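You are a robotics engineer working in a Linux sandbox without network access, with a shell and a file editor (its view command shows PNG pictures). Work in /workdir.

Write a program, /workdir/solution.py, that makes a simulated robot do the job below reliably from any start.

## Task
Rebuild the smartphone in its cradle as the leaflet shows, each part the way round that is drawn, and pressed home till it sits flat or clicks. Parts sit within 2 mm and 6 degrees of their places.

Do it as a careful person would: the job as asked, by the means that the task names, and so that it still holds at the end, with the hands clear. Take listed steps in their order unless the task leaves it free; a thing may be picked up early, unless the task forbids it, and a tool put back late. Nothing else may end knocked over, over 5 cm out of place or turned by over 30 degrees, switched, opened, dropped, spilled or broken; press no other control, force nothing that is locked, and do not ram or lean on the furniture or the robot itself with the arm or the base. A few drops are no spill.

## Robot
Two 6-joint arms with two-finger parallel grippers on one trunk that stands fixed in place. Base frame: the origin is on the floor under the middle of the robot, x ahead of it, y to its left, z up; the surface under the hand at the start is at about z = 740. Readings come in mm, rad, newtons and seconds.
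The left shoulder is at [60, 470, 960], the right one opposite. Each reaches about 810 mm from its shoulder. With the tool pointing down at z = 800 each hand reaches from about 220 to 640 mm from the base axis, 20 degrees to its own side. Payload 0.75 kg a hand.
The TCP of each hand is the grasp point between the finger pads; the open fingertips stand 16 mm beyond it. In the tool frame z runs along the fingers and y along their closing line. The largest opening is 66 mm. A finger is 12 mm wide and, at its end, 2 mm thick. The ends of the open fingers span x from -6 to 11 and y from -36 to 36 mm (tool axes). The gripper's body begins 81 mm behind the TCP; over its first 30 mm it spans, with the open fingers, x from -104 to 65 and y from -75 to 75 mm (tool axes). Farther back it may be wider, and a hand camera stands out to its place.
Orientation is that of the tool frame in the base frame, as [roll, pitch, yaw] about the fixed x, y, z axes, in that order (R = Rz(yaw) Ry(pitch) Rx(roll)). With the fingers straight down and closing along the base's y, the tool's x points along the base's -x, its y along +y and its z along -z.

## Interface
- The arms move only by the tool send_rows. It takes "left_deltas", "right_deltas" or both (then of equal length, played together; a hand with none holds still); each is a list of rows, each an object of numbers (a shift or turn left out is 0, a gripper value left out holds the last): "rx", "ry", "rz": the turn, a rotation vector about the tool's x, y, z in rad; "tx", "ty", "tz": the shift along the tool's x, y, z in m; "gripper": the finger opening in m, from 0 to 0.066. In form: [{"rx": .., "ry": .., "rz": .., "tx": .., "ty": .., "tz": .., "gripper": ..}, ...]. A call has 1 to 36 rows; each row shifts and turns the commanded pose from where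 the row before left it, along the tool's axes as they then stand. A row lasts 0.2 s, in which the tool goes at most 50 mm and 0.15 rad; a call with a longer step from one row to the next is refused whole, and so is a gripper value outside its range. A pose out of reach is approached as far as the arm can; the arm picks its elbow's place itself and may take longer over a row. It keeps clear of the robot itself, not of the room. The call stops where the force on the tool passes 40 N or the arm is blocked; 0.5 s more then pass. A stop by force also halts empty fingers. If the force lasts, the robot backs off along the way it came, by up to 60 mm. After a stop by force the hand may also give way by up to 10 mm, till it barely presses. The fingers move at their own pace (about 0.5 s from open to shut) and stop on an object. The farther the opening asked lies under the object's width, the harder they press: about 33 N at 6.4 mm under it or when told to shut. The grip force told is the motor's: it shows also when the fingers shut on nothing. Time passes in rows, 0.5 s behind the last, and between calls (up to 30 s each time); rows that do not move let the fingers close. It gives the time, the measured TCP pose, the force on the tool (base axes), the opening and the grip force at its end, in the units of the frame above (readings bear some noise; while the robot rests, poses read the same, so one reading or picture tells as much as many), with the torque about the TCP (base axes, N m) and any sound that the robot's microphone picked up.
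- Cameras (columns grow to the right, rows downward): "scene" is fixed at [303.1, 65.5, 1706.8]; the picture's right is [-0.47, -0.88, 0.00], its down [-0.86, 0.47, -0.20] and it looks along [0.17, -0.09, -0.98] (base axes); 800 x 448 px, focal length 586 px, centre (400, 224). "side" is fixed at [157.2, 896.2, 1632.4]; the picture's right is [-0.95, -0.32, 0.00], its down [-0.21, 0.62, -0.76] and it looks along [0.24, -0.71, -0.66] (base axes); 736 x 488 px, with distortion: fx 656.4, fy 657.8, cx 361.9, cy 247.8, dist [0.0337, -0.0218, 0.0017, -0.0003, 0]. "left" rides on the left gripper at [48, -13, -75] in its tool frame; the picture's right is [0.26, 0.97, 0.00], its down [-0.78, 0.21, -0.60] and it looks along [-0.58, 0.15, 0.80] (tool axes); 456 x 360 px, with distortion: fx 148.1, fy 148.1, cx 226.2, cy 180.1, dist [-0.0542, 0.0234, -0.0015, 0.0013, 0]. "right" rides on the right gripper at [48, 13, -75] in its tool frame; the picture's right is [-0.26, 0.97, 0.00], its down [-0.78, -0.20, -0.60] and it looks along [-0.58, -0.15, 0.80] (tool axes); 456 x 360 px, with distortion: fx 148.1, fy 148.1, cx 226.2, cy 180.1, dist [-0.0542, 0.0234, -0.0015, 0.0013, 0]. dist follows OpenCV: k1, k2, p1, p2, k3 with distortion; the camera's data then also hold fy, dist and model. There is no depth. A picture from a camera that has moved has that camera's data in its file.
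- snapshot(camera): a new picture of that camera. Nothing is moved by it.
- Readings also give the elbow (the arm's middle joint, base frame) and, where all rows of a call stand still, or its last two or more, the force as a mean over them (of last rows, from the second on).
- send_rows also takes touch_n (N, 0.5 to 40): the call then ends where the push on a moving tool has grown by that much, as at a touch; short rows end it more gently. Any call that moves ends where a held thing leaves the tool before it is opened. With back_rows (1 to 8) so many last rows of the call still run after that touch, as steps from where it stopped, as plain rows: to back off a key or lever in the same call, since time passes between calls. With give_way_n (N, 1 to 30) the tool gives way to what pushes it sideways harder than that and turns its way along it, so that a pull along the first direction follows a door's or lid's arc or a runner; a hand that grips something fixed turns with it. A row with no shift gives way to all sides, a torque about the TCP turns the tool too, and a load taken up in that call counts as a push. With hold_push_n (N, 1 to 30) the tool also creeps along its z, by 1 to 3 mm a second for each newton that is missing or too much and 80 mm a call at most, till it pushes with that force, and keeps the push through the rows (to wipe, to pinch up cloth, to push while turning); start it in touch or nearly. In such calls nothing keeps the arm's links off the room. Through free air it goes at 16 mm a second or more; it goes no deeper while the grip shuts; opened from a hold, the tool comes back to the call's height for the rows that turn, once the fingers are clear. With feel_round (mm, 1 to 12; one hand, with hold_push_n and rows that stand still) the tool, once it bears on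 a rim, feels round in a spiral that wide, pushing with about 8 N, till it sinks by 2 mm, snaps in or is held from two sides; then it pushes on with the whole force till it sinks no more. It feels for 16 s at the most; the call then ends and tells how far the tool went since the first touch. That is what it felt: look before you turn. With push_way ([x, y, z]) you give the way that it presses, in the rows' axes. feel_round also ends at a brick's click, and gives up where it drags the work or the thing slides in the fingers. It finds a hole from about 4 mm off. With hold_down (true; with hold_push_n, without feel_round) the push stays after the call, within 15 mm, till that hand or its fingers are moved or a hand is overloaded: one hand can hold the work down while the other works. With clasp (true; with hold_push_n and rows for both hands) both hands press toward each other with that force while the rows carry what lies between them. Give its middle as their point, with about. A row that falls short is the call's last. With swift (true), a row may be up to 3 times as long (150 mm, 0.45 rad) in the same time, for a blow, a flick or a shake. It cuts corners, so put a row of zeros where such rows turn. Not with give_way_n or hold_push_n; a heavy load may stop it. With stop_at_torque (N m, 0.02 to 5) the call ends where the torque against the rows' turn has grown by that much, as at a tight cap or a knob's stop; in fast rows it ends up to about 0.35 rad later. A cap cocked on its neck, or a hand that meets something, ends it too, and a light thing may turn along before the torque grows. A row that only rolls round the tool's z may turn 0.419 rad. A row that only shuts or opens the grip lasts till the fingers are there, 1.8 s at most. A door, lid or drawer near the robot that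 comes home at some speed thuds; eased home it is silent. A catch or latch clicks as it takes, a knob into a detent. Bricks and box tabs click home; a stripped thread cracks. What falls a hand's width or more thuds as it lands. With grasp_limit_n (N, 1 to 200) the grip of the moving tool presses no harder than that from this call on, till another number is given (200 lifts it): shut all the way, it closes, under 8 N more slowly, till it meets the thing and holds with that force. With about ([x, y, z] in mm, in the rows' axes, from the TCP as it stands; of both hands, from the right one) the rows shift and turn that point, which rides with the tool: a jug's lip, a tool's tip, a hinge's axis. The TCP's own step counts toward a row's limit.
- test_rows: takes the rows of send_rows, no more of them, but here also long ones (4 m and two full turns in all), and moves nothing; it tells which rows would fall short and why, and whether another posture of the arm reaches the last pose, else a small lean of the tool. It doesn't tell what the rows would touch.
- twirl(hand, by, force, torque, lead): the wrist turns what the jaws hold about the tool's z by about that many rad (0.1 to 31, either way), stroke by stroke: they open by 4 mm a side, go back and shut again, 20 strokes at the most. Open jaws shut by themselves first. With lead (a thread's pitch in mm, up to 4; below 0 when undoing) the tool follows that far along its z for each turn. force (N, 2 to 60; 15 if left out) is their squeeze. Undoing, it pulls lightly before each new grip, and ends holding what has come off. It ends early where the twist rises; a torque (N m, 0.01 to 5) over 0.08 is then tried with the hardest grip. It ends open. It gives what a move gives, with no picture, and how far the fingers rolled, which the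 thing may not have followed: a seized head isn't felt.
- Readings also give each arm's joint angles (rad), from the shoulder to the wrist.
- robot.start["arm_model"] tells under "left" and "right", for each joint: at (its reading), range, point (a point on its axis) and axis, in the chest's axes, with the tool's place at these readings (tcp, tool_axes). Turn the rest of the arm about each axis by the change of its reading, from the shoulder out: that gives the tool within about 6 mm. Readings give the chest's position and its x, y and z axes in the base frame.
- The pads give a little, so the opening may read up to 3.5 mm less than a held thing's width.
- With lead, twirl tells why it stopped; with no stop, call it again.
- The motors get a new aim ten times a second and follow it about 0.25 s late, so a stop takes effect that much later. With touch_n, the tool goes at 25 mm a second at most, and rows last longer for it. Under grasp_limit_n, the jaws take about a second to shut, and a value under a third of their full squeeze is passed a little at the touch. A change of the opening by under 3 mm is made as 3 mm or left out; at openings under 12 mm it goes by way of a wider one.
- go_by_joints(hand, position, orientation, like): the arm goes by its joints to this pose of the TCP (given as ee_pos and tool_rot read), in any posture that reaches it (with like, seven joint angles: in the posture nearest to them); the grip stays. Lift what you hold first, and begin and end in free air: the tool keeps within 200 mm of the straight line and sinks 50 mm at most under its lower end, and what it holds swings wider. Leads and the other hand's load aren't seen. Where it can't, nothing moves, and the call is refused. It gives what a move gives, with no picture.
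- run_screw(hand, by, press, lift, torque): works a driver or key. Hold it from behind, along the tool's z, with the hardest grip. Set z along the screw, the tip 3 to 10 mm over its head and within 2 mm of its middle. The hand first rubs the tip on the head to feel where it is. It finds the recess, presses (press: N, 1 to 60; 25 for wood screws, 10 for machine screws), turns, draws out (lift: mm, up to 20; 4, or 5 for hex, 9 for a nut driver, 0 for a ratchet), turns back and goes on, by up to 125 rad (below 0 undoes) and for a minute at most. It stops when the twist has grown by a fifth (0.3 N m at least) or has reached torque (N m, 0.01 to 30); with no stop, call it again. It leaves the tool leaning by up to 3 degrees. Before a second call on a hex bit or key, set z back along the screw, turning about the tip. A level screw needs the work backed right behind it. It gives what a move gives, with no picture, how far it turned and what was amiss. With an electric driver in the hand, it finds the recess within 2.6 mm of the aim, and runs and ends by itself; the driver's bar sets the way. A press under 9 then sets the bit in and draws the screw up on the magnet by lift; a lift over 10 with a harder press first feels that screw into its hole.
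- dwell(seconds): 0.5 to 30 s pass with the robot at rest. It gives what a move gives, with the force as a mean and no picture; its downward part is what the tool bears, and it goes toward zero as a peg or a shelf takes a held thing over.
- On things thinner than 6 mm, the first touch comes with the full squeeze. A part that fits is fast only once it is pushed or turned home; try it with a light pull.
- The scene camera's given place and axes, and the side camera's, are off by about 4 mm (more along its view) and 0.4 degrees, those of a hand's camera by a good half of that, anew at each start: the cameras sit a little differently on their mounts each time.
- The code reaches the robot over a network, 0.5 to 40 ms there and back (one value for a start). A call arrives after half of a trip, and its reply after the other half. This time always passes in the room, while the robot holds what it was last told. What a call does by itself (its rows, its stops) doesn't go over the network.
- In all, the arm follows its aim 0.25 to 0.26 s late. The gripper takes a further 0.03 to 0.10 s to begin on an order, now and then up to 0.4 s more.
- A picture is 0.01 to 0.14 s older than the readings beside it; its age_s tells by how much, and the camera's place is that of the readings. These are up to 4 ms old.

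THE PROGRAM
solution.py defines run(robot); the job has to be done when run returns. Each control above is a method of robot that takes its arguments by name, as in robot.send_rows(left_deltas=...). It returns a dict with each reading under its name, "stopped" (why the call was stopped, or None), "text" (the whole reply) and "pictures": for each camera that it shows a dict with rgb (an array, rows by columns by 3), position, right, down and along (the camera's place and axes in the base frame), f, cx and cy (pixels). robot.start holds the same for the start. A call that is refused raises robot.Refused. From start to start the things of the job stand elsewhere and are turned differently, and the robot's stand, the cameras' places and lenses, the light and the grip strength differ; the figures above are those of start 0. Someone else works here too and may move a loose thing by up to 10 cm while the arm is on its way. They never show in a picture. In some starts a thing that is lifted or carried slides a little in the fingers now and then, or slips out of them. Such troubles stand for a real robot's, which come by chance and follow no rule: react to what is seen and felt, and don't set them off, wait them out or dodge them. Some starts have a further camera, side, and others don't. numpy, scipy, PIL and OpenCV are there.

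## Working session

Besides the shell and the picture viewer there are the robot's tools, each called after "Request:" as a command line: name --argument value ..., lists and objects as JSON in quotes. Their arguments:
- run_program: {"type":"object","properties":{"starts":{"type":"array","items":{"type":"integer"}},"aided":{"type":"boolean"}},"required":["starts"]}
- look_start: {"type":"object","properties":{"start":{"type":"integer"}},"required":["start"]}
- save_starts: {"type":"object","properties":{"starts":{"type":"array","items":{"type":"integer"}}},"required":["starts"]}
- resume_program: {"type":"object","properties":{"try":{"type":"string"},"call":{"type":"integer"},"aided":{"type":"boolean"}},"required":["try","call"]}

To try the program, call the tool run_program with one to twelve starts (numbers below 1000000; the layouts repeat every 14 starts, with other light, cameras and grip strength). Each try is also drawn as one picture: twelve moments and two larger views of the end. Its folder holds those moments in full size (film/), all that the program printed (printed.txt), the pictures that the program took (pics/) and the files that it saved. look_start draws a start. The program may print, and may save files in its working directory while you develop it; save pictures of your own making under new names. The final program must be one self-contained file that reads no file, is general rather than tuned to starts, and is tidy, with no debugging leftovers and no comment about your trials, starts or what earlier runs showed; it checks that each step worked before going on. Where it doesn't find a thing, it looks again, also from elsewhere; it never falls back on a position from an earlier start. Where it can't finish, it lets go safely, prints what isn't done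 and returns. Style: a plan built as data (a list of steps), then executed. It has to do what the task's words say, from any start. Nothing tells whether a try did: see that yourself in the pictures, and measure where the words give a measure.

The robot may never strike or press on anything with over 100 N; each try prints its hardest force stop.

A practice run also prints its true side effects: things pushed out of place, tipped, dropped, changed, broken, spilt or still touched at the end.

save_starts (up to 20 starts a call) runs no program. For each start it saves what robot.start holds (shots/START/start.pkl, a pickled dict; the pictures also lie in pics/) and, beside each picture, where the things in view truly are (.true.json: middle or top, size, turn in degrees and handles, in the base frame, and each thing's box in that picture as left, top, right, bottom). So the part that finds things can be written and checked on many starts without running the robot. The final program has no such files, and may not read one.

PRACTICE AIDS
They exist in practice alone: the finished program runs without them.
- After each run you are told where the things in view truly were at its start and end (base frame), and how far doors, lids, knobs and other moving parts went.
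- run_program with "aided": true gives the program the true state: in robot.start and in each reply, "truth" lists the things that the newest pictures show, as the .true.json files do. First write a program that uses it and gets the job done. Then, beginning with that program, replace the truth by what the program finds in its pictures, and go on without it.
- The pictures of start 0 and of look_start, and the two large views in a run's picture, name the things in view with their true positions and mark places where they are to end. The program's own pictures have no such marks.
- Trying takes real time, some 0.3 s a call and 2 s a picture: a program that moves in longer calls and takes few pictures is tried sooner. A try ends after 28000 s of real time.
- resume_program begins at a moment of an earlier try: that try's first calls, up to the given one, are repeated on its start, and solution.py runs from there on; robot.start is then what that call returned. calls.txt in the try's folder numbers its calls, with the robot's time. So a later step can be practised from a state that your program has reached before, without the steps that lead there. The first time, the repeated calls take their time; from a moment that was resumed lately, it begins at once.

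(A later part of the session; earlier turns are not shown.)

```bash
cd /workdir; cat src/a_head.py src/d_arm.py
```

```text
"""Rebuilds the smartphone in its cradle.

The arms read their own pose only roughly, so the hand cameras do the measuring: drawn models of the parts are
matched to the pictures, and one Kalman filter keeps the poses of all things together with the arms' errors.
Lengths are in mm, angles in rad. The x axis of each thing runs along the phone, toward its camera end.
"""
import os                                                   #D
os.environ['OPENBLAS_NUM_THREADS'] = '1'                    #D
import sys, pickle, time; sys.path.insert(0, '/workdir/dev')  #D
from collections import Counter, namedtuple
from itertools import product

import cv2
import numpy as np
from scipy import ndimage
from scipy.spatial import ConvexHull
from scipy.spatial.transform import Rotation
cv2.setNumThreads(1)                                        #D
np.set_printoptions(precision=2, suppress=True, linewidth=200)  #D


# ------------------------------------------------------------------------------------------------ poses

def turn(vector):
    return cv2.Rodrigues(np.asarray(vector, float))[0]


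def pose_of(R=None, position=(0, 0, 0)):
    T = np.eye(4)
    if R is not None:
        T[:3, :3] = R
    T[:3, 3] = position
    return T


def flat(x=0., y=0., z=0., yaw=0.):
    return pose_of(turn([0, 0, yaw]), (x, y, z))


def raised(T, by):
    return flat(z=by) @ T


def twist(d):
    return pose_of(turn(d[3:]), d[:3])


def untwist(T):
    return np.r_[T[:3, 3], Rotation.from_matrix(T[:3, :3]).as_rotvec()]


def inv(T):
    return pose_of(T[:3, :3].T, -T[:3, :3].T @ T[:3, 3])


def apply(T, points):
    return np.asarray(points, float) @ T[:3, :3].T + T[:3, 3]


def yaw_of(T):
    return np.arctan2(T[1, 0], T[0, 0])


def adjoint(T):
    R = T[:3, :3]
    return np.block([[R, np.cross(T[:3, 3], R.T).T], [np.zeros((3, 3)), R]])


def spread(shift, height, tilt, yaw):
    return np.array([shift, shift, height, tilt, tilt, yaw], float)
# ------------------------------------------------------------------------------------------------ belief

class Belief:
    """A Kalman filter over the arms' joint offsets and the poses of things, each relative to its parent."""

    def __init__(self):
        self.local, self.parent, self.slot, self.readings = {}, {}, {}, {}
        self.cov = np.zeros((0, 0))

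    def put(self, name, parent, value, sigma):
        if name not in self.slot:
            self.slot[name] = slice(len(self.cov), len(self.cov) + 6)
            self.cov = np.pad(self.cov, (0, 6))
        self.local[name], self.parent[name] = value, parent
        self.cov[self.slot[name]] = self.cov[:, self.slot[name]] = 0
        self.loosen(name, sigma)

    def loosen(self, name, sigma):
        self.cov[self.slot[name], self.slot[name]] += np.diag(np.square(sigma))

    def fade(self, name, keep, sigma):
        self.local[name] = twist(keep * untwist(self.local[name]))
        self.cov[self.slot[name]] *= keep
        self.cov[:, self.slot[name]] *= keep
        self.loosen(name, sigma * np.sqrt(1 - keep ** 2))

    def locate(self, name, seen_from=None):
        """A pose, and how it changes with the state, in its own axes."""
        T, J = np.eye(4), np.zeros((6, len(self.cov)))
        if name is not None:
            local, own = self.local[name], np.eye(6)
            if name in self.readings:
                remainder, angles = self.readings[name]
                local, own = forward(angles + self.local[name])
                local = remainder @ local
            T, J = self.locate(self.parent[name])
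            T, J = T @ local, adjoint(inv(local)) @ J
            J[:, self.slot[name]] += own
        if seen_from is not None:
            origin, K = self.locate(seen_from)
            T = inv(origin) @ T
            J = J - adjoint(inv(T)) @ K
        return T, J

    def pose(self, name, seen_from=None):
        return self.locate(name, seen_from)[0]

    def hand_over(self, name, parent, sigma):
        T, J = self.locate(name, parent)
        self.cov[self.slot[name]] = J @ self.cov
        self.cov[:, self.slot[name]] = self.cov @ J.T
        self.local[name], self.parent[name] = T, parent
        self.loosen(name, sigma)

    def learn(self, J, prior, shift, information):
        """Takes in that the quantity J, expected within the covariance prior, is best estimated as shift."""
        gain = self.cov @ J.T @ np.linalg.inv(prior)
        step = gain @ shift
        self.cov -= gain @ (prior - np.linalg.inv(np.linalg.inv(prior) + information)) @ gain.T
        self.cov = (self.cov + self.cov.T) / 2
        for name, slot in self.slot.items():
            self.local[name] = self.local[name] + step[slot] if name in self.readings else self.local[name] @ twist(step[slot])

    def family(self, name, without=()):
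        children = [child for child, parent in self.parent.items() if parent == name and child not in without]
        return [name] + [member for child in children for member in self.family(child, without)]


# ------------------------------------------------------------------------------------------------ arms

SIDE = {'left': 1, 'right': -1}
SHOULDER = {hand: np.array([60., 470. * side, 960.]) for hand, side in SIDE.items()}
LINKS = [(0, 0, 0), (0, 0, 0), (59.55, 0, 300), (300, 0, 0), (0, 0, 0), (0, 0, 0)]
AXES = np.eye(3)[[2, 1, 1, 0, 1, 0]]
WRIST_TO_TOOL = pose_of([[0, 0, 1], [0, 1, 0], [-1, 0, 0]], (199.7, 0, 0))
JOINT_STOPS = np.array([(-3.05, -1.8, .25, -3.05, -1.8, -3.04), (3.05, 1.215, 3.1, 3.05, 2.19, 3.04)])
WORKING_RANGE = np.array([(-2.5, -1.5, .5, -2.2, .2, -2.9), (2.5, 1.175, 2.7, 2.2, 2.05, 2.9)])
FRICTION = np.array([7, 16, 11, 4, 4, 5]) * 1e-3
STIFFNESS = np.array([75, 200, 170, 23, 28, 10]) * 1e3
LEVERS = spread(1, 1, 200, 200)
WOBBLE = spread(.5, .5, .005, .005)
TIP = np.array([3.5, 0, 16.6])
HAND_OUTLINE = np.array([(x, side * y, z) for x, y, z in ((-104, 35, -96), (65, 40, -81), (0, 75, -81), (3.5, 36, 16.6))
                         for side in (-1, 1)])


def forward(angles):
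    """The tool's pose from the shoulder at these joint angles, and its Jacobian in the tool's own axes."""
    T, points, axes = np.eye(4), [], []
    for angle, axis, link in zip(angles - (0, 0, np.pi / 2, 0, 0, 0), AXES, LINKS):
        T = T @ pose_of(turn(axis * angle), link)
        points.append(T[:3, 3])
        axes.append(T[:3, :3] @ axis)
    T = T @ WRIST_TO_TOOL
    return T, np.hstack([np.cross(axes, T[:3, 3] - points) @ T[:3, :3], axes @ T[:3, :3]]).T


def backward(T):
    """Joint angles (elbow up, wrist bent down) for a tool pose; out of reach, the elbow comes out too straight."""
    wrist = T @ inv(WRIST_TO_TOOL)
    x, y, z = wrist[:3, 3]
    upper, fore, crook = np.hypot(*LINKS[2][::2]), LINKS[3][0], np.arctan2(*LINKS[2][::2])
    bend = np.arccos(np.clip((x * x + y * y + z * z - upper ** 2 - fore ** 2) / (2 * upper * fore), -1, 1))
    waist = np.arctan2(y, x)
    shoulder = np.arctan2(np.hypot(x, y), z) - np.arctan2(fore * np.sin(bend), upper + fore * np.cos(bend)) - crook
    R = (turn([0, 0, waist]) @ turn([0, shoulder + bend + crook - np.pi / 2, 0])).T @ wrist[:3, :3]
    return np.array([waist, shoulder, bend + crook,
                     np.arctan2(R[1, 0], -R[2, 0]), np.arccos(np.clip(R[0, 0], -1, 1)), np.arctan2(R[0, 1], R[0, 2])])


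def tip_jacobian(angles):
    tool, J = forward(angles)
    return tool[:3, :3] @ (adjoint(pose_of(None, -TIP)) @ J)[:3]


def leaning(heading, lean, height=0.):
    """The tool's pose when the fingers point toward heading, lean from the plumb line and end at this height."""
    R = turn([0, 0, heading]) @ turn([0, -lean, 0]) @ np.diag([1., -1, -1])
    point = TIP - (5 * np.clip(lean / .4, -1, 1), 0, 0)
    lowest = min(R[2] @ (TIP + (x, 0, 0) - point) for x in (-6, 6))
    return pose_of(R, (0, 0, height - lowest) - R @ point)


def row_between(A, B):
    step = untwist(inv(A) @ B) * (1e-3, 1e-3, 1e-3, 1, 1, 1)
    return dict(zip(('tx', 'ty', 'tz', 'rx', 'ry', 'rz'), map(float, step)))


class Dropped(Exception):
    pass


class Arm:
    """Leads one soft arm by the aims of its joints, allowing for their friction and for the sag it has met."""

    def __init__(self, robot, belief, hand):
        self.robot, self.belief, self.hand = robot, belief, hand
        self.base, self.joints, self.tool, self.camera = (f'{hand} {what}' for what in ('base', 'joints', 'tool', 'camera'))
        self.sag, self.read, self.blur, self.heard, self.holding = spread(0, 3, 0, 0), None, .7, Counter(), 0.
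        belief.put(self.base, None, pose_of(None, SHOULDER[hand]), spread(5, .5, .0005, .001))
        belief.put(self.joints, self.base, np.zeros(6), [.012, .008, .008, .05, .05, .05])
        belief.put(self.tool, self.joints, np.eye(4), WOBBLE)
        self.take(robot.start)
        self.aim = self.angles
        mount = inv(self.read) @ Picture(robot.start['pictures'][hand]).pose
        belief.put(self.camera, self.tool, mount, spread(2.2, 2.2, .006, .006))

    def take(self, reply):
        """Takes in the readings of a reply."""
        def told(what):
            return np.array(reply[f'{self.hand}_{what}'], float)

        read = pose_of(Rotation.from_euler('xyz', told('tool_rot')).as_matrix(), told('ee_pos'))
        if self.read is not None:
            moved = untwist(inv(self.read) @ read) * LEVERS
            self.belief.fade(self.tool, np.exp(-np.linalg.norm(moved) / 200), WOBBLE)
        mirror = np.array([-1, 1, 1, -1, 1, -1]) if self.hand == 'left' else 1
        self.read, self.angles, self.opening = read, told('joint angles')[[0, 1, 3, 4, 5, 6]] * mirror, float(told('grip_width'))
        self.belief.readings[self.joints] = pose_of(None, -SHOULDER[self.hand]) @ read @ inv(forward(self.angles)[0]), self.angles
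        self.heard.update({sound: str(reply.get('heard')).count(sound) for sound in ('snap', 'click', 'pop')})
        self.force, self.time, self.reply = told('wrist_force'), reply['time_s'], {k: v for k, v in reply.items() if k not in ('pictures', 'truth', 'arm_model')}  #D
        news = [l for l in reply['text'].split('\n') if l and not l.startswith(('left_', 'right_', 'time_s', 'chest', 'truth')) and 'joints allow' not in l and 'stops so far' not in l]  #D
        if news and reply is not self.robot.start: note('NEWS', self.time, news)  #D

    def pose(self):
        return self.belief.pose(self.tool)

    def tip(self):
        return apply(self.pose(), TIP)

    def angles_for(self, T):
        """The joint readings at which the tool truly has this pose."""
        local = self.belief.local
        return backward(inv(local[self.base]) @ T @ inv(local[self.tool])) - local[self.joints]

    def pose_at(self, angles):
        local = self.belief.local
        return local[self.base] @ forward(angles + local[self.joints])[0] @ local[self.tool]

    def reaches(self, T, spare=0.):
        angles = self.angles_for(T)
        return bool(np.all((angles > WORKING_RANGE[0] + spare) & (angles < WORKING_RANGE[1] - spare)))

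    def works_at(self, T, spare=0.):
        """Tells whether the hand can come down onto a pose from above."""
        return self.reaches(T, spare) and self.reaches(raised(T, 40), spare)

    def call(self, rows, **options):
        reply = self.robot.send_rows(**{self.hand + '_deltas': rows}, **options)
        self.take(reply)
        ran = not reply['stopped'] and 'out of reach' not in reply['text']
        if not ran:
            self.aim = self.angles
        if self.holding and ('left the tool' in reply['text'] or self.opening < self.holding - 3):
            self.holding = 0.
            raise Dropped
        return ran

    def send(self, aims, opening=None, rest=1, pace=1., **options):
        """Leads the joints' aim through these angles; tells whether all of it ran."""
        legs = []
        for aim in np.clip(aims, *JOINT_STOPS):
            start, count, excess = legs[-1][1] if legs else self.aim, 1, 1
            while excess >= 1:
                count = int(np.ceil(count * excess))
                stops = [start + (aim - start) * i / count for i in range(count + 1)]
                poses = [forward(angles)[0] for angles in stops]
                steps = np.array([untwist(inv(A) @ B) for A, B in zip(poses, poses[1:])]).reshape(-1, 2, 3)
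                excess = (np.linalg.norm(steps, axis=2) / (48, .145)).max() / pace
            legs += zip(map(row_between, poses, poses[1:]), stops[1:])
        if opening is not None:
            legs[0][0]['gripper'] = float(np.clip(opening / 1000, 0, .066))
        legs += [({}, legs[-1][1])] * rest
        for first in range(0, len(legs), 36):
            rows, stops = zip(*legs[first:first + 36])
            self.aim = stops[-1]
            if not self.call(list(rows), **options):
                return False
        return True

    def through(self, path):
        """The aims that lead the joints through these angles against their weight and friction."""
        def against_sag(angles):
            T, J = forward(angles)
            J = np.vstack([T[:3, :3] @ J[:3], T[:3, :3] @ J[3:]]) * LEVERS[:, None]
            return np.linalg.solve(J.T @ J + 100 * np.eye(6), J.T @ (self.sag * LEVERS))

        return [now + against_sag(now) + FRICTION * np.clip((now - before) / .004, -1, 1)
                for before, now in zip([self.angles] + path, path)]

    def bracing(self, force):
        """What the aims must lie ahead of the joints for the fingertips to push with this force."""
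        return np.dot(force, tip_jacobian(self.angles)) / STIFFNESS

    def lead(self, T, force):
        """Leads the tool a short way to a pose while the fingertips push with a force."""
        step = self.angles_for(T) - self.angles
        self.send([aim + self.bracing(force) for aim in self.through([self.angles + step * share for share in (.3, .7, 1)])], rest=2)

    def open(self, to, rest=2):
        self.holding = 0.
        self.send([self.aim], to, rest)

    def shut(self, force):
        self.send([self.aim], 0, rest=7, grasp_limit_n=force)

    def lift_off(self):
        """An aim at which the shoulder alone raises the hand a little; where all joints set off at once, it dips first."""
        aim = self.aim.copy()
        aim[1] = self.through([self.angles - (0, .005, 0, 0, 0, 0)])[0][1]
        return aim

    def rise(self, by, **options):
        T = self.pose()
        self.send([self.lift_off()] + self.through([self.angles_for(raised(T, by * share)) for share in (.4, 1)]), **options)

    def way_to(self, T, ceiling, load=()):
        """Joint angles that lead up, over and down to a pose, with the hand and its load above a height in between."""
        outline = np.vstack([HAND_OUTLINE, *load])

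        def lifted(pose):
            return self.angles_for(raised(pose, max(ceiling - apply(pose, outline)[:, 2].min(), 0)))

        first, last = lifted(self.pose()), lifted(T)
        count = int(np.abs(last - first).max() / .27) + 1
        return [lifted(self.pose_at(first + (last - first) * i / count)) for i in range(count + 1)]

    def run_in(self, T, rise=8., way=(), learn=1., **options):
        """Comes down onto a pose with every joint turning its set way, so that friction holds each back alike each time.

        Returns by how much the fingertips missed it."""
        goal = self.angles_for(T)
        J, wrist = tip_jacobian(goal), np.array([.016 * np.sign(goal[3]), .016, .012])
        run = np.r_[np.linalg.solve(J[:, :3], (0, 0, -rise) - J[:, 3:] @ wrist), wrist]
        ran = self.send([self.lift_off()] + self.through([*way] + [goal - share * run for share in (1, .7, .35, 0)]), **options)
        miss = apply(T, TIP) - self.tip()
        if ran and self.reaches(T, -.03):
            share = learn if len(way) or np.linalg.norm(miss) < 3.5 else learn / 2
            (A, _), (B, _) = forward(self.angles), forward(goal)
            error = np.r_[B[:3, 3] - A[:3, 3], untwist(B @ inv(A))[3:]]
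            self.sag = np.clip(self.sag + share * error, -15 / LEVERS, 15 / LEVERS)
        note(f'   run t={self.time} miss', miss, T[:3, :3] @ untwist(inv(self.pose()) @ T)[3:] * 1e3, 'F', self.force, 'sag', (self.sag * (1, 1, 1, 1e3, 1e3, 1e3)).round(), 'q', self.angles, level=2)  #D
        return miss

    def settle(self, T, aside, height, rise=8., tries=10):
        """Runs in till the fingertips are within these distances of a pose, allowing a little more each time."""
        for i in range(tries):
            miss = self.run_in(T, rise, learn=.4 if i else .7) / (1 + .08 * i)
            if np.hypot(*miss[:2]) < aside and abs(miss[2]) < height:
                return True
        return False
```

```bash
cd /workdir; sed -n 1,330p src/f_job.py
```

```text
# ------------------------------------------------------------------------------------------------ the job

LEANS = {44: 5, 36: .5, 28: 0, 20: 1, 10: 4}
CEILING, THIN, RELAY_COST = 785., 2.5, 6.
INSET, RISE, DOWN = 1.5, (2., 1.6), np.array([0, 0, -1.])
PARKING = {hand: flat(370, 340 * side, 900) @ leaning(0, .35) for hand, side in SIDE.items()}
FINGER_POINTS = np.array([(x + k * grown_x, y + k * grown_y, 16.6 - k * 31.6)
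                          for k in (0, .05, .1, .16, .23, .3, .4, .6, 1)
                          for x, grown_x in ((-2.5, -7), (3.5, 0), (9.5, 6.3)) for y, grown_y in ((0, 2.8), (2, 11))])

# pose: the tool in the part's axes.  across: how wide the part is between the fingers.
Grip = namedtuple('Grip', 'pose across cost')
# spot: where the part is set down on the way, or None if it goes to its seat.
Leg = namedtuple('Leg', 'cost arm grip spot')


class Unfinished(Exception):
    pass


def seat_of(name):
    return flat(*PARTS[name].seat)


def outline_of(name):
    return at_height(rect(*PARTS[name].size[:2]), 0)


def grips_for(name, lowest_bite):
    (length, width, height), bite = PARTS[name].size, max(PARTS[name].bite, lowest_bite)
    for quarter, (lean, cost) in product(range(4), LEANS.items()):
        across = length if quarter % 2 else width
        if across <= 60:
            yield Grip(leaning(quarter * np.pi / 2, np.radians(lean), bite), across, cost + 8 * (height < THIN and across < width))


def leading_corner(name, side):
    return np.array([-1, side, 0]) * PARTS[name].size / 2


def entering(name, side, tilt):
    """The part's pose from its seat as it enters, with the corner toward the arm lowest."""
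    part, corner = PARTS[name], leading_corner(name, side)
    if part.hover is None:
        shift, (pitch, roll) = -INSET * np.sign(corner), np.maximum(tilt, np.divide(RISE, part.size[:2]))
    else:
        shift, (pitch, roll) = (0, 0, part.hover), tilt
    R = turn([-side * roll, -pitch, 0])
    return pose_of(R, corner - R @ corner + shift)


def intrusion(T, opening, height_under):
    """How deep the fingers or the hand would reach into things at this pose."""
    fingers = apply(T, np.vstack([(FINGER_POINTS + (0, opening / 2, 0)) * (1, side, 1) for side in (-1, 1)]))
    hand = apply(T, HAND_OUTLINE[:-2])
    return max((height_under(fingers) - fingers[:, 2]).max(), (np.maximum(height_under(hand), TABLE_Z + 20) + 6 - hand[:, 2]).max(), 0)


def room_for(T, across, height_under, gaps):
    """The widest of these gaps by which the fingers can stand open around a part without meeting its neighbours."""
    least = intrusion(T, across, height_under)
    return next((gap for gap in gaps if intrusion(T, across + gap + 1.5, height_under) < least + .5), gaps[-1])


class Job:
    def __init__(self, robot):
        self.robot, self.belief = robot, Belief()
        self.arms = [Arm(robot, self.belief, hand) for hand in SIDE]
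        self.sight = Sight(robot, self.belief)
        self.home, self.setbacks, self.out = {}, Counter(), set(SIDE)

    # ---------------------------------------------------------------- getting about

    def held_by(self, arm):
        return [name for name in PARTS if self.belief.parent.get(name) == arm.tool]

    def park(self, arm):
        if arm.hand in self.out:
            arm.send(arm.through(arm.way_to(PARKING[arm.hand], CEILING + 25)))
            self.out.remove(arm.hand)

    def go(self, arm, T, **options):
        """Brings a hand over the work to a pose, once the other one is out of the way."""
        self.park(self.arms[arm is self.arms[0]])
        self.out.add(arm.hand)
        load = [apply(self.belief.local[name], outline_of(name)) for name in self.held_by(arm)]
        far = np.hypot(*(apply(T, TIP) - arm.tip())[:2]) > 25 or np.abs(arm.angles_for(T) - arm.angles).max() > .3
        arm.run_in(T, way=arm.way_to(raised(T, 8), CEILING, load) if far else [], **options)

    def look_from(self, arm, x, y, z):
        views = [flat(x, y, z) @ leaning(heading * SIDE[arm.hand], lean) for lean in (.6, .4) for heading in (0, -.3, -.6, -1.2, .5)]
        self.go(arm, next((T for T in views if arm.reaches(T)), views[2]), opening=66)
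        return self.sight.picture(arm)

    def nearer_arm(self, y):
        """The arm for work at this y; near the middle, the one that is out already."""
        return max(self.arms, key=lambda arm: y * SIDE[arm.hand] + 50 * (arm.hand in self.out))

    # ---------------------------------------------------------------- finding things

    def survey(self):
        """Measures the fingers in the hand cameras, and finds the cradle, the mats and the back cover."""
        left, right = self.arms
        for arm in self.arms:
            picture = Picture(self.robot.start['pictures'][arm.hand])
            picture.image[..., 1:] = 0
            self.belief.learn(*self.sight.match(arm, picture, arm.tool)[1])
        self.find_fixture(left, 'cradle', 540, 20)
        self.find_fixture(left, 'wide mat', 500, 220)
        self.belief.put(BACK, None, flat(500, 230, TABLE_Z), spread(50, 5, .1, 1))
        self.find(BACK)
        self.find_fixture(right, 'module mat', 500, -180)

    def find_fixture(self, arm, name, x, y):
        sigma, level = spread(10, .2, .001, .1), TABLE_Z + MAT_HEIGHT
        self.belief.put(name, None, flat(x, y, level), sigma)
        for part in PARTS:
            if PARTS[part].mat == name:
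                self.belief.put(part, name, flat(*PARTS[part].stand, STAND_HEIGHT), spread(.5, .15, .004, .01))
        for dx, dy in ((-25, 0), (-60, 50), (-60, -50), (-100, 0)):
            picture = self.look_from(arm, x + dx, y + dy + 40 * SIDE[arm.hand] * (name == 'cradle'), 870)
            if self.sight.search(arm, picture, name, (x, y, level), 140, np.radians(np.arange(-32, 33, 4)), sigma):
                self.sight.see(arm, picture, 'cradle')
                self.sight.see(arm, picture, arm.tool)
                return
        raise Unfinished(f'the {name} was not found')

    def find(self, name):
        """Looks for a part around where it was last believed to be, then further and further off."""
        large = max(PARTS[name].size) > 100
        (x, y), z, step = self.belief.pose(name)[:2, 3], *((870, 130) if large else (805, 80))
        places = {(np.clip(x + i * step, 400, 560), np.clip(y + j * step, -380, 420)) for i, j in product(range(-1, 2), range(-2, 3))}
        for px, py in sorted(places, key=lambda place: np.hypot((4 if large else 1) * (place[0] - x), place[1] - y)):
            arm = self.nearer_arm(py)
            picture = self.look_from(arm, px - 15, py, z)
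            self.take_bearings(arm, picture, [name])
            if self.search(arm, picture, name, px, py):
                note('FOUND', name, untwist(self.belief.pose(name)) * (1, 1, 1, 57.3, 57.3, 57.3), level=0)  #D
                return
        raise Unfinished(f'the {name} was not found')

    def search(self, arm, picture, name, x, y):
        part = PARTS[name]
        large = max(part.size) > 100
        yaws = yaw_of(self.belief.pose(name)) + np.radians(np.arange(-part.period / 2, part.period / 2, 7.5 if max(part.size) > 50 else 15))
        return self.sight.search(arm, picture, name, (x, y, TABLE_Z + 4 + 8 * (not large)), 195 if large else 120, yaws, spread(4, 2.5, .05, .15))

    def take_bearings(self, arm, picture, doubtful):
        """Measures the nearest of the large things, and the phone if it is near, which tells where the camera is."""
        def distance(name):
            return np.linalg.norm(self.belief.pose(name)[:3, 3] - arm.tip())

        self.sight.see(arm, picture, min((name for name in ('cradle', *MATS) if name in self.belief.local), key=distance), doubtful)
        for host in (FRAME, BOARD):
            if host in self.home and host not in doubtful and distance(host) < 130:
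                if host == FRAME or any(PARTS[name].host == host for name in doubtful):
                    self.measure(arm, picture, host, doubtful)

    def measure(self, arm, picture, name, without=()):
        """Tells whether a part shows at or near the pose at which it is believed to be."""
        if self.sight.see(arm, picture, name, without):
            return True
        cov = self.belief.cov.copy()
        self.belief.loosen(name, spread(3, 1.5, .1, .15))
        if self.sight.see(arm, picture, name, without):
            return True
        self.belief.cov = cov
        return False

    def check(self, arm, name, either_way=False):
        picture = self.sight.picture(arm)
        self.take_bearings(arm, picture, [name])
        if either_way:
            self.sight.tell_ends_apart(arm, picture, name)
        seen = self.measure(arm, picture, name)
        note('   OFFSET', name, self.offset(name) * (1, 1, 1, 1e3, 1e3, 1e3), level=1 if np.abs(self.offset(name)).max() < 10 else 3)  #D
        return seen

    def back_cover_moved(self, arm, name):
        """Tells whether the back cover, lying near where a hand works on another part, is found in a new place."""
        x, y, _ = before = self.belief.pose(BACK)[:3, 3]
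        if name == BACK or self.belief.parent[BACK] is not None or np.linalg.norm(before - arm.tip()) > 200:
            return False
        picture = self.sight.picture(arm)
        self.take_bearings(arm, picture, [name])
        if not self.measure(arm, picture, BACK):
            self.search(arm, picture, BACK, x, y)
        note('BACKMOVED', before, self.belief.pose(BACK)[:3, 3], level=1) if np.linalg.norm(self.belief.pose(BACK)[:3, 3] - before) > 10 else 0  #D
        return np.linalg.norm(self.belief.pose(BACK)[:3, 3] - before) > 10

    def inspect(self, *names):
        """Measures parts in the phone from above and from two sides, and looks for those that aren't there."""
        x, y, _ = np.mean([self.place_of(name)[:3, 3] for name in names], 0)
        arm, sightings = self.nearer_arm(y), Counter()
        for name in names:
            self.belief.put(name, PARTS[name].host, seat_of(name), spread(1.5, 1, .06, .06 if max(PARTS[name].size) < 100 else .02))
        for dx, dy in ((-8, 0), (-75, -10), (-45, 70)):
            picture = self.look_from(arm, x + dx, y + dy * SIDE[arm.hand], 795)
            self.take_bearings(arm, picture, names)
            sightings.update(name for name in names if self.measure(arm, picture, name))
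        for name in names:
            note('  INSPECT', name, sightings[name], self.offset(name) * (1, 1, 1, 1e3, 1e3, 1e3), 'misfit', np.array(self.misfit(name)), level=0)  #D
            if sightings[name] < 2:
                self.find(name)

    def place_of(self, name):
        return self.belief.pose(PARTS[name].host) @ seat_of(name)

    def offset(self, name):
        return untwist(inv(self.place_of(name)) @ self.belief.pose(name))

    def corner_offsets(self, name, pose=np.eye(4)):
        """How far the part's corners are from where they would be at this pose from its seat."""
        return apply(twist(self.offset(name)), outline_of(name)) - apply(pose, outline_of(name))

    def misfit(self, name):
        """How far the part's corners are aside of their places, and above them, at the most."""
        offsets = self.corner_offsets(name)
        return np.abs(offsets[:, :2]).max(), offsets[:, 2].max()

    # ---------------------------------------------------------------- choosing how to carry

    def surroundings(self, name, pose):
        return self.sight.relief(*pose[:2, 3], 180, .6, self.belief.family(name))

    def overhangs(self, name):
        """Tells whether the fingertips can reach below a part's underside."""
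        return self.belief.parent[name] in (PARTS[name].mat or FRAME, FRAME)

    def tilt_for(self, arm, name, grip_pose):
        """The least pitch or roll at which an arm with this grip can bring the part to its seat, or None."""
        way = np.array([1, 0] if abs(grip_pose[0, 1]) > .7 else [0, 1])
        tilts = (way * tilt for tilt in np.radians(np.arange(0, 27, 2)))
        return next((tilt for tilt in tilts if arm.works_at(self.place_of(name) @ entering(name, SIDE[arm.hand], tilt) @ grip_pose)), None)

    def ways_in(self, name, grips):
        """The arms and grips with which a part can be brought to its seat."""
        place, width = self.place_of(name), PARTS[name].size[1]
        height_under = self.surroundings(name, place)
        for arm, grip in product(self.arms, grips):
            tilt = self.tilt_for(arm, name, grip.pose)
            if tilt is not None:
                T = place @ entering(name, SIDE[arm.hand], tilt) @ grip.pose
                squeeze = sum(intrusion(T, grip.across + gap, height_under) for gap in (2, 5))
                cost = .04 * np.degrees(tilt.max()) ** 2 + squeeze + 3 * (not arm.reaches(T, .06)) + 12 * (grip.across != width > 50)
                yield Leg(cost + grip.cost + self.setbacks[name, arm.hand, grip.across], arm, grip, None)

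    def next_leg(self, name):
        """The best way to take a part to its seat, or else to a free spot from which another grip can take it on."""
        here = self.belief.pose(name)
        height_under = self.surroundings(name, here)

        def pick_cost(arm, grip):
            T = here @ grip.pose
            return 2 * intrusion(T, min(grip.across + 4, 66), height_under) if arm.works_at(T, .015) else np.inf

        def by_cost(legs):
            return sorted((leg for leg in legs if leg.cost < np.inf), key=lambda leg: leg.cost)

        grips = list(grips_for(name, -np.inf if self.overhangs(name) else .1))
        levelled = inv(here) @ flat(*here[:3, 3], yaw_of(here))
        if levelled[2, 2] < np.cos(.03):
            grips += [grip._replace(pose=levelled @ grip.pose, cost=grip.cost + 1) for grip in grips]
        legs = by_cost(leg._replace(cost=leg.cost + pick_cost(leg.arm, leg.grip)) for leg in self.ways_in(name, grips))
        picks = by_cost(Leg(grip.cost + pick_cost(arm, grip) + self.setbacks[name, arm.hand, grip.across] + RELAY_COST, arm, grip, None)
                        for arm, grip in product(self.arms, grips))
        onward = by_cost(self.ways_in(name, list(grips_for(name, .1))))
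        for awkwardness, spot in self.free_spots(name) if picks and onward else ():
            if legs and legs[0].cost < picks[0].cost + onward[0].cost + awkwardness + .5:
                break
            first, second = (next((leg for leg in options[:12] if leg.arm.works_at(spot @ leg.grip.pose, .08)), None)
                             for options in (picks, onward))
            if first:
                rest = second.cost if second else 50 + 30 * awkwardness
                legs = by_cost(legs + [first._replace(cost=first.cost + awkwardness + rest, spot=spot)])
        return legs[0] if legs else None

    def free_spots(self, name):
        """Poses on the table between the arms with room for the part and the fingers, the least awkward first."""
        length, width, _ = PARTS[name].size
        height_under = self.sight.relief(430, 0, 280, 2, self.belief.family(name))
        grid = np.array([(x, y, 0) for x, y in product(np.linspace(-.5, .5, 31), repeat=2)])
        room = grid * (length + (14 if length > 60 else 36), width + 30, 0)
        places = product(range(360, 441, 20), range(-160, 161, 20), np.radians(np.arange(-120, 121, 15)))
        for awkwardness, x, y, yaw in sorted((np.hypot(x - 400, y) / 200 + abs(yaw) / 2, x, y, yaw) for x, y, yaw in places):
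            if height_under(apply(flat(x, y, 0, yaw), room)).max() < TABLE_Z + 1:
                yield awkwardness, flat(x, y, TABLE_Z, yaw)

    # ---------------------------------------------------------------- carrying

    def pick(self, arm, name, grip):
        """Takes a part; tells whether it is in the hand."""
        belief, height = self.belief, PARTS[name].size[2]
        planned = belief.pose(name)
        height_under, clear = self.surroundings(name, planned), height - min(PARTS[name].bite, 0)
        opening = min(grip.across + room_for(planned @ grip.pose, grip.across, height_under, (12, 8, 6, 4)), 66)
        self.go(arm, raised(planned @ grip.pose, clear + 22), opening=min(grip.across + 30, 66))
        if self.back_cover_moved(arm, name):
            return False
        for above in (clear + 5, None):
            if not self.check(arm, name, either_way=above and PARTS[name].period == 360):
                self.setbacks[name, arm.hand, grip.across] += 1
                self.find(name)
                return False
            if np.abs(untwist(inv(planned) @ belief.pose(name)) / (8, 8, 8, .2, .2, .2)).max() > 1:
                return False
            if above:
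                arm.settle(raised(belief.pose(name) @ grip.pose, above), 1.5, 1.5, tries=3)
        arm.open(opening, rest=0)
        T = belief.pose(name) @ grip.pose
        arm.settle(raised(T, clear + 3), 1., 1.5, tries=4)
        if arm.settle(T, .9, .5, rise=clear + 3, tries=12):
            note('   at', apply(T, TIP) - arm.tip(), 'opening', opening)  #D
            if height < THIN and not self.overhangs(name):
                arm.lead(arm.pose(), 1.5 * DOWN)
            arm.shut(16 if height < THIN else 30)
        note('   shut', apply(T, TIP) - arm.tip(), 'width', arm.opening, 'of', grip.across, level=1 if -1.6 < arm.opening - grip.across < .5 else 0)  #D
        if not -2.2 < arm.opening - grip.across < 1:
            self.setbacks[name, arm.hand, grip.across] += 1.5
            arm.open(opening)
            arm.rise(25, pace=.5)
            belief.loosen(name, spread(3, 1, .05, .15))
            return False
        belief.hand_over(name, arm.tool, spread(.7, .4, .03, .02))
        belief.local[name][1, 3] = 0
        self.home.pop(name, None)
        arm.holding = arm.opening
        arm.rise(25, pace=.5)
        return True
```

```bash
cd /workdir; sed -n 331,620p src/f_job.py
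```

```text
    def let_go(self, arm, name, onto):
        """Opens as far as there is room, and rises clear of the part."""
        self.belief.hand_over(name, onto, spread(.5, .5, .03, .02))
        height_under = self.surroundings(name, self.belief.pose(name))
        room = room_for(raised(arm.pose(), -1.5 if PARTS[name].clicks else .7), arm.opening, height_under, (10, 7, 5, 3.5))
        note('   room', room)  #D
        arm.open(arm.opening + room)
        arm.rise(16, pace=.5)

    def check_hold(self, arm, name):
        """Measures how the part sits between the fingers now."""
        self.belief.loosen(name, spread(.8, .8, .05, .05))
        return self.check(arm, name)

    def set_down(self, arm, name, spot=None):
        """Lays a part on the table, at a given spot or else at the first that the hand reaches."""
        def goal():
            T = spot @ inv(self.belief.local[name])
            return raised(T, max(spot[2, 3] - apply(T, FINGER_POINTS)[:, 2].min(), 0))

        if spot is None:
            spots = (spot for _, spot in self.free_spots(name) if arm.works_at(spot @ inv(self.belief.local[name])))
            spot = next(spots, self.belief.pose(name))
        self.go(arm, raised(goal(), 16))
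        if self.back_cover_moved(arm, name):
            return self.set_down(arm, name)
        self.check_hold(arm, name)
        arm.run_in(raised(goal(), 4), learn=.7)
        arm.run_in(raised(goal(), -1), learn=0)
        self.let_go(arm, name, None)
        x, y, _ = self.belief.local[name][:3, 3]
        self.belief.put(name, None, flat(x, y, spot[2, 3], yaw_of(self.belief.local[name])), spread(2, .3, .003, .06))

    def draw_in(self, arm, name, tilt):
        """Sets a part's lowest corner down inside its brackets and draws it up against them, first across, then along.

        Tells whether the picture shows it between them."""
        side, place = SIDE[arm.hand], self.place_of(name)
        corner, pose = leading_corner(name, side), entering(name, side, tilt)
        along, across = np.sign(corner[:2, None]) * place[:3, :2].T

        def stray():
            return apply(self.belief.pose(name), corner) - apply(place, corner)

        def push(way, force):
            arm.lead(pose_of(None, way * (max(-way @ stray(), 0) + .5)) @ arm.pose(), force)
            note('   push', stray() * (1, -side, 1), (self.offset(name)[3:] * 1e3).round(), level=2)  #D

        def straighten(force):
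            roll, _, yaw = self.offset(name)[3:]
            R = place[:3, :3] @ turn([side * np.clip(-side * roll - max(tilt[1], .008), 0, .03), 0, -yaw]) @ place[:3, :3].T
            pivot = apply(self.belief.pose(name), corner)
            arm.lead(pose_of(R, pivot - R @ pivot) @ arm.pose(), force)

        def between_brackets():
            self.jolted(FRAME)
            self.belief.loosen(name, spread(.8, .4, .015, .02))
            seen = self.check(arm, name)
            short = -np.sign(corner[:2]) * self.corner_offsets(name, pose @ flat(*INSET * np.sign(corner[:2])))[:, :2]
            note('  DRAWN', name, seen, 'corner', (apply(twist(self.offset(name)), corner) - corner) * (1, -side, 1), (self.offset(name)[3:] * 1e3).round(), 'worst', np.array([short.min(), short.max()]), level=0)  #D
            return seen and short.min() > -.95 and short.max() < 1.15

        T = place @ pose @ inv(self.belief.local[name])
        arm.settle(raised(T, 5), 1., 1.5, tries=3)
        arm.settle(raised(T, .3), .9, 1.2, tries=8)
        push(DOWN, 4.5 * DOWN)
        push(across, 4.5 * DOWN + 1.5 * across)
        straighten(4.5 * DOWN + .7 * across)
        push(along, 4.5 * DOWN + .5 * across + (2.5 if PARTS[name].size[1] > 50 and tilt[1] < .02 else 1.5) * along)
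        arm.lead(arm.pose(), 2 * DOWN)
        if between_brackets():
            return True
        if np.abs(stray()[:2]).max() > .8:
            return False
        straighten(2 * DOWN)
        return between_brackets()

    def hover_over(self, arm, name, tilt):
        """Holds a part just over its seat, high enough for the fingertips to keep clear of its neighbours."""
        pose = entering(name, SIDE[arm.hand], tilt)
        T = self.place_of(name) @ pose @ inv(self.belief.local[name])
        lift = intrusion(raised(T, -1.5), arm.opening + 7, self.surroundings(name, T)) * (name != FRAME)
        arm.settle(raised(T, lift + 5), 1., 1.5, tries=3)
        for i in range(16):
            arm.run_in(raised(T, lift), learn=.4)
            offsets = self.corner_offsets(name, raised(pose, lift))
            if np.all(np.abs(offsets) < (1 + .06 * i) * np.array([.6, .6, .9])):
                break
        note('  HOVER', name, i, 'lift %.1f' % lift, self.offset(name)[:3], (self.offset(name)[3:] * 1e3).round(), level=0)  #D
        return True

    def insert(self, arm, name):
        """Puts the part in the hand into its place, or lays it on the table if it is held too badly for that."""
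        part = PARTS[name]
        for above in (18, 8, 8, 8):
            tilt = self.tilt_for(arm, name, inv(self.belief.local[name]))
            if tilt is None:
                break
            self.go(arm, raised(self.place_of(name) @ entering(name, SIDE[arm.hand], tilt) @ inv(self.belief.local[name]), above))
            if not self.check_hold(arm, name):
                break
            if above < 10 and arm.reaches(self.place_of(name) @ entering(name, SIDE[arm.hand], tilt) @ inv(self.belief.local[name]), -.02):
                if (self.draw_in if part.hover is None else self.hover_over)(arm, name, tilt):
                    self.let_go(arm, name, part.host)
                    self.jolted(part.host)
                    return True
                arm.rise(8, pace=.5)
        note('SHIFTED', name, level=0)  #D
        self.set_down(arm, name)
        return False

    def jolted(self, name):
        """Allows for the play that a part and those under it have in their places."""
        while name in PARTS:
            self.belief.loosen(name, spread(.2, 0, 0, .002) if name == FRAME else spread(.6, .3, .01, .015))
            name = PARTS[name].host

    def carry(self, name, leg):
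        """Takes a part one leg further; tells whether it has been put into the phone."""
        note('LEG', name, leg.arm.hand, 'cost %.1f' % leg.cost, 'heading %.0f' % np.degrees(yaw_of(leg.grip.pose)), 'lean %.0f' % np.degrees(np.arcsin(leg.grip.pose[2, 0])), *(('tilt', np.degrees(self.tilt_for(leg.arm, name, leg.grip.pose))) if leg.spot is None else ('to', untwist(leg.spot)[[0, 1, 5]])), level=1)  #D
        try:
            if not self.pick(leg.arm, name, leg.grip):
                return False
            checkpoint(self, 'held ' + name)  #D
            if leg.spot is not None:
                self.set_down(leg.arm, name, leg.spot)
                return False
            self.setbacks[name, leg.arm.hand, leg.grip.across] += .5
            return self.insert(leg.arm, name)
        except Dropped:
            checkpoint(self, 'dropped ' + name)  #D
            self.belief.hand_over(name, None, spread(20, 20, .3, .5))
            leg.arm.rise(20)
            self.find(name)
            return False

    # ---------------------------------------------------------------- pressing

    def pointing(self, spot):
        """The arm that gets to a spot best, and its pose with the fingertips on it."""
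        def touch(arm, lean):
            away = spot - SHOULDER[arm.hand]
            return flat(*spot, np.arctan2(away[1], away[0]) + .35 * SIDE[arm.hand]) @ flat(x=1) @ leaning(0, lean)

        arm, lean = min(product(self.arms, np.radians([30, 36, 42])),
                        key=lambda c: max(c[0].angles_for(touch(*c))[1], 1.02) + .1 * c[1] - .03 * (c[0].hand in self.out))
        return arm, touch(arm, lean)

    def nudge(self, name):
        """Pushes a part that lies a little off toward its place, from the side on which it stands out the most.

        Tells whether there was room for the fingers there."""
        outline, here = outline_of(name), self.belief.pose(name)
        proud = (self.corner_offsets(name) * np.sign(outline))[:, :2]
        corner, axis = np.unravel_index(proud.argmax(), proud.shape)
        weights = (outline[:, axis] == outline[corner, axis]) * np.maximum(proud[:, axis], 0) ** 2
        handle = weights @ (outline - 4 * np.sign(outline) * (np.arange(3) != axis)) / weights.sum()
        outward = np.r_[here[:2, axis], 0] * np.sign(outline[corner, axis])
        arm, T = self.pointing(apply(here, handle + (0, 0, min(PARTS[name].size[2] / 2, 2))))
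        height_under = self.sight.relief(*here[:2, 3], 180, .5, ())
        free = [back for back in np.arange(0, 9, .5)
                if max(intrusion(flat(*(back + more) * outward) @ T, 0, height_under) for more in (0, 1, 2)) < .4]
        if not free:
            return False
        clear = free[0]
        start = flat(*(clear + 2) * outward) @ T
        self.go(arm, raised(start, 16), opening=0)
        arm.settle(raised(start, 8), 1., 1.5, tries=4)
        arm.settle(start, 1., .6, rise=8, tries=8)
        note('  NUDGE', name, arm.hand, 'handle', handle[:2], 'out', outward, 'clear', clear, 'proud %.1f' % proud.max(), 'at', arm.tip() - apply(start, TIP), level=0)  #D
        arm.lead(flat(*(clear - proud.max() - .7) * outward) @ T, np.zeros(3))
        note('     went', arm.tip() - apply(start, TIP), level=0)  #D
        arm.rise(16, pace=.5)
        self.jolted(PARTS[name].host)
        return True

    def press(self, name, hardest):
        """Presses a part with the fingertips, spread if it is a wide one, harder and harder till it clicks."""
        part, clicks = PARTS[name], self.clicks()
        arm, T = self.pointing(apply(self.belief.pose(name), (0, 0, part.size[2])))
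        self.go(arm, raised(T, 10), opening=.4 * part.size[1] * (part.size[1] > 50))
        arm.run_in(raised(T, 3), rise=6, learn=.7)
        arm.settle(raised(T, .8), .9, 1., rise=6, tries=8)
        touching, down = arm.aim, arm.bracing(.8 * DOWN + .23 * T[:3, 2])
        for force in range(7, hardest + 1, 5):
            ran = arm.send([touching + force * down], rest=2)
            note(f'   push {force}', apply(T, TIP) - arm.tip(), 'F', arm.force, 'aim1 %.3f' % arm.aim[1], self.clicks() > clicks)  #D
            if self.clicks() > clicks or not ran or np.hypot(*(apply(T, TIP) - arm.tip())[:2]) > min(part.size[:2]) / 4 + .08 * force:
                break
        if ran:
            arm.send([touching], rest=0)
        arm.rise(16, pace=.5)
        note('  PRESSED', name, force, self.clicks() > clicks, level=0)  #D
        self.jolted(part.host)

    # ---------------------------------------------------------------- steps

    def heard(self, *sounds):
        return sum(arm.heard[sound] for arm in self.arms for sound in sounds)

    def clicks(self):
        """How many parts have been heard to click home, less those heard to pop out again."""
        return self.heard('snap', 'click') - self.heard('pop')

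    def fit(self, name):
        """Carries, nudges and presses a part till it has clicked, or till the pictures show it lying flat in its place."""
        part, clicks, presses, nudges = PARTS[name], self.clicks(), 0, 0
        for _ in range(16):
            (aside, above), (x, y, *_, yaw) = self.misfit(name), self.offset(name)
            above -= .6 * (name == FRAME)
            down = above < 1 and aside < 1.9 - 1.6 * max(above - .5, 0)
            if (self.clicks() > clicks and np.hypot(x, y) < 4 or down and presses > 2) if part.clicks else down:
                self.belief.put(name, part.host, seat_of(name) @ flat(x, y, 0, yaw), spread(.15, .1, .002, .2 / max(part.size)))
                self.home[name] = self.heard('pop')
                checkpoint(self, 'done ' + name)  #D
                return
            if aside < (2.2 if part.clicks else .8) and above < 4 and abs(yaw) < .07 and presses < (3 if part.clicks else 1):
                self.press(name, 7 if not part.clicks else 32 if 'cover' in name else 17 + 5 * (presses > 1))
                presses += 1
            else:
                leg = self.next_leg(name)
                if above < 4 and aside < (8 if leg is None else 3.2 * (nudges < 2 and not part.clicks)) and self.nudge(name):
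                    nudges += 1
                elif leg is None:
                    break
                elif self.carry(name, leg):
                    presses = nudges = 0
                else:
                    continue
            self.inspect(name)
            checkpoint(self, 'placed ' + name)  #D
        self.home.pop(name, None)
        raise Unfinished(f'the {name} could not be fitted')

    def confirm(self, *names):
        """Makes sure that parts have stayed in their places; those that have clicked are in doubt only after a pop."""
        names = [name for name in names if not PARTS[name].clicks or self.heard('pop') > self.home[name]]
        if names:
            self.inspect(*names)
        for name in names:
            self.fit(name)

    def withdraw(self):
        """Puts down what a hand still holds, and takes both hands away."""
        for arm in self.arms:
            for name in self.held_by(arm):
                self.set_down(arm, name)
            self.park(arm)


PLAN = [
    (Job.survey,),
    (Job.fit, FRAME),
    (Job.fit, 'earpiece'),
    (Job.fit, 'wide camera'),
    (Job.fit, 'main camera'),
    (Job.confirm, 'earpiece'),
    (Job.fit, 'vibration unit'),
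    (Job.fit, 'loudspeaker'),
    (Job.fit, 'charging socket'),
    (Job.confirm, 'vibration unit', 'loudspeaker'),
    (Job.fit, BOARD),
    (Job.fit, 'card reader'),
    (Job.confirm, BOARD),
    (Job.fit, 'chip shield'),
    (Job.confirm, BOARD),
    (Job.fit, 'battery'),
    (Job.confirm, 'vibration unit', 'loudspeaker', 'charging socket'),
    (Job.fit, 'speaker cover'),
    (Job.confirm, BOARD, 'card reader', 'chip shield'),
    (Job.fit, 'board cover'),
    (Job.confirm, 'battery', 'speaker cover'),
    (Job.confirm, 'earpiece', 'wide camera', 'main camera'),
    (Job.fit, BACK),
]


def run(robot):
    job = Job(robot)
    try:
        for action, *names in PLAN:
            action(job, *names)
    except (Unfinished, robot.Refused) as trouble:
        print(f'Stopped: {trouble}. Not fitted:', ', '.join(name for name in PARTS if name not in job.home))
    job.withdraw()
```

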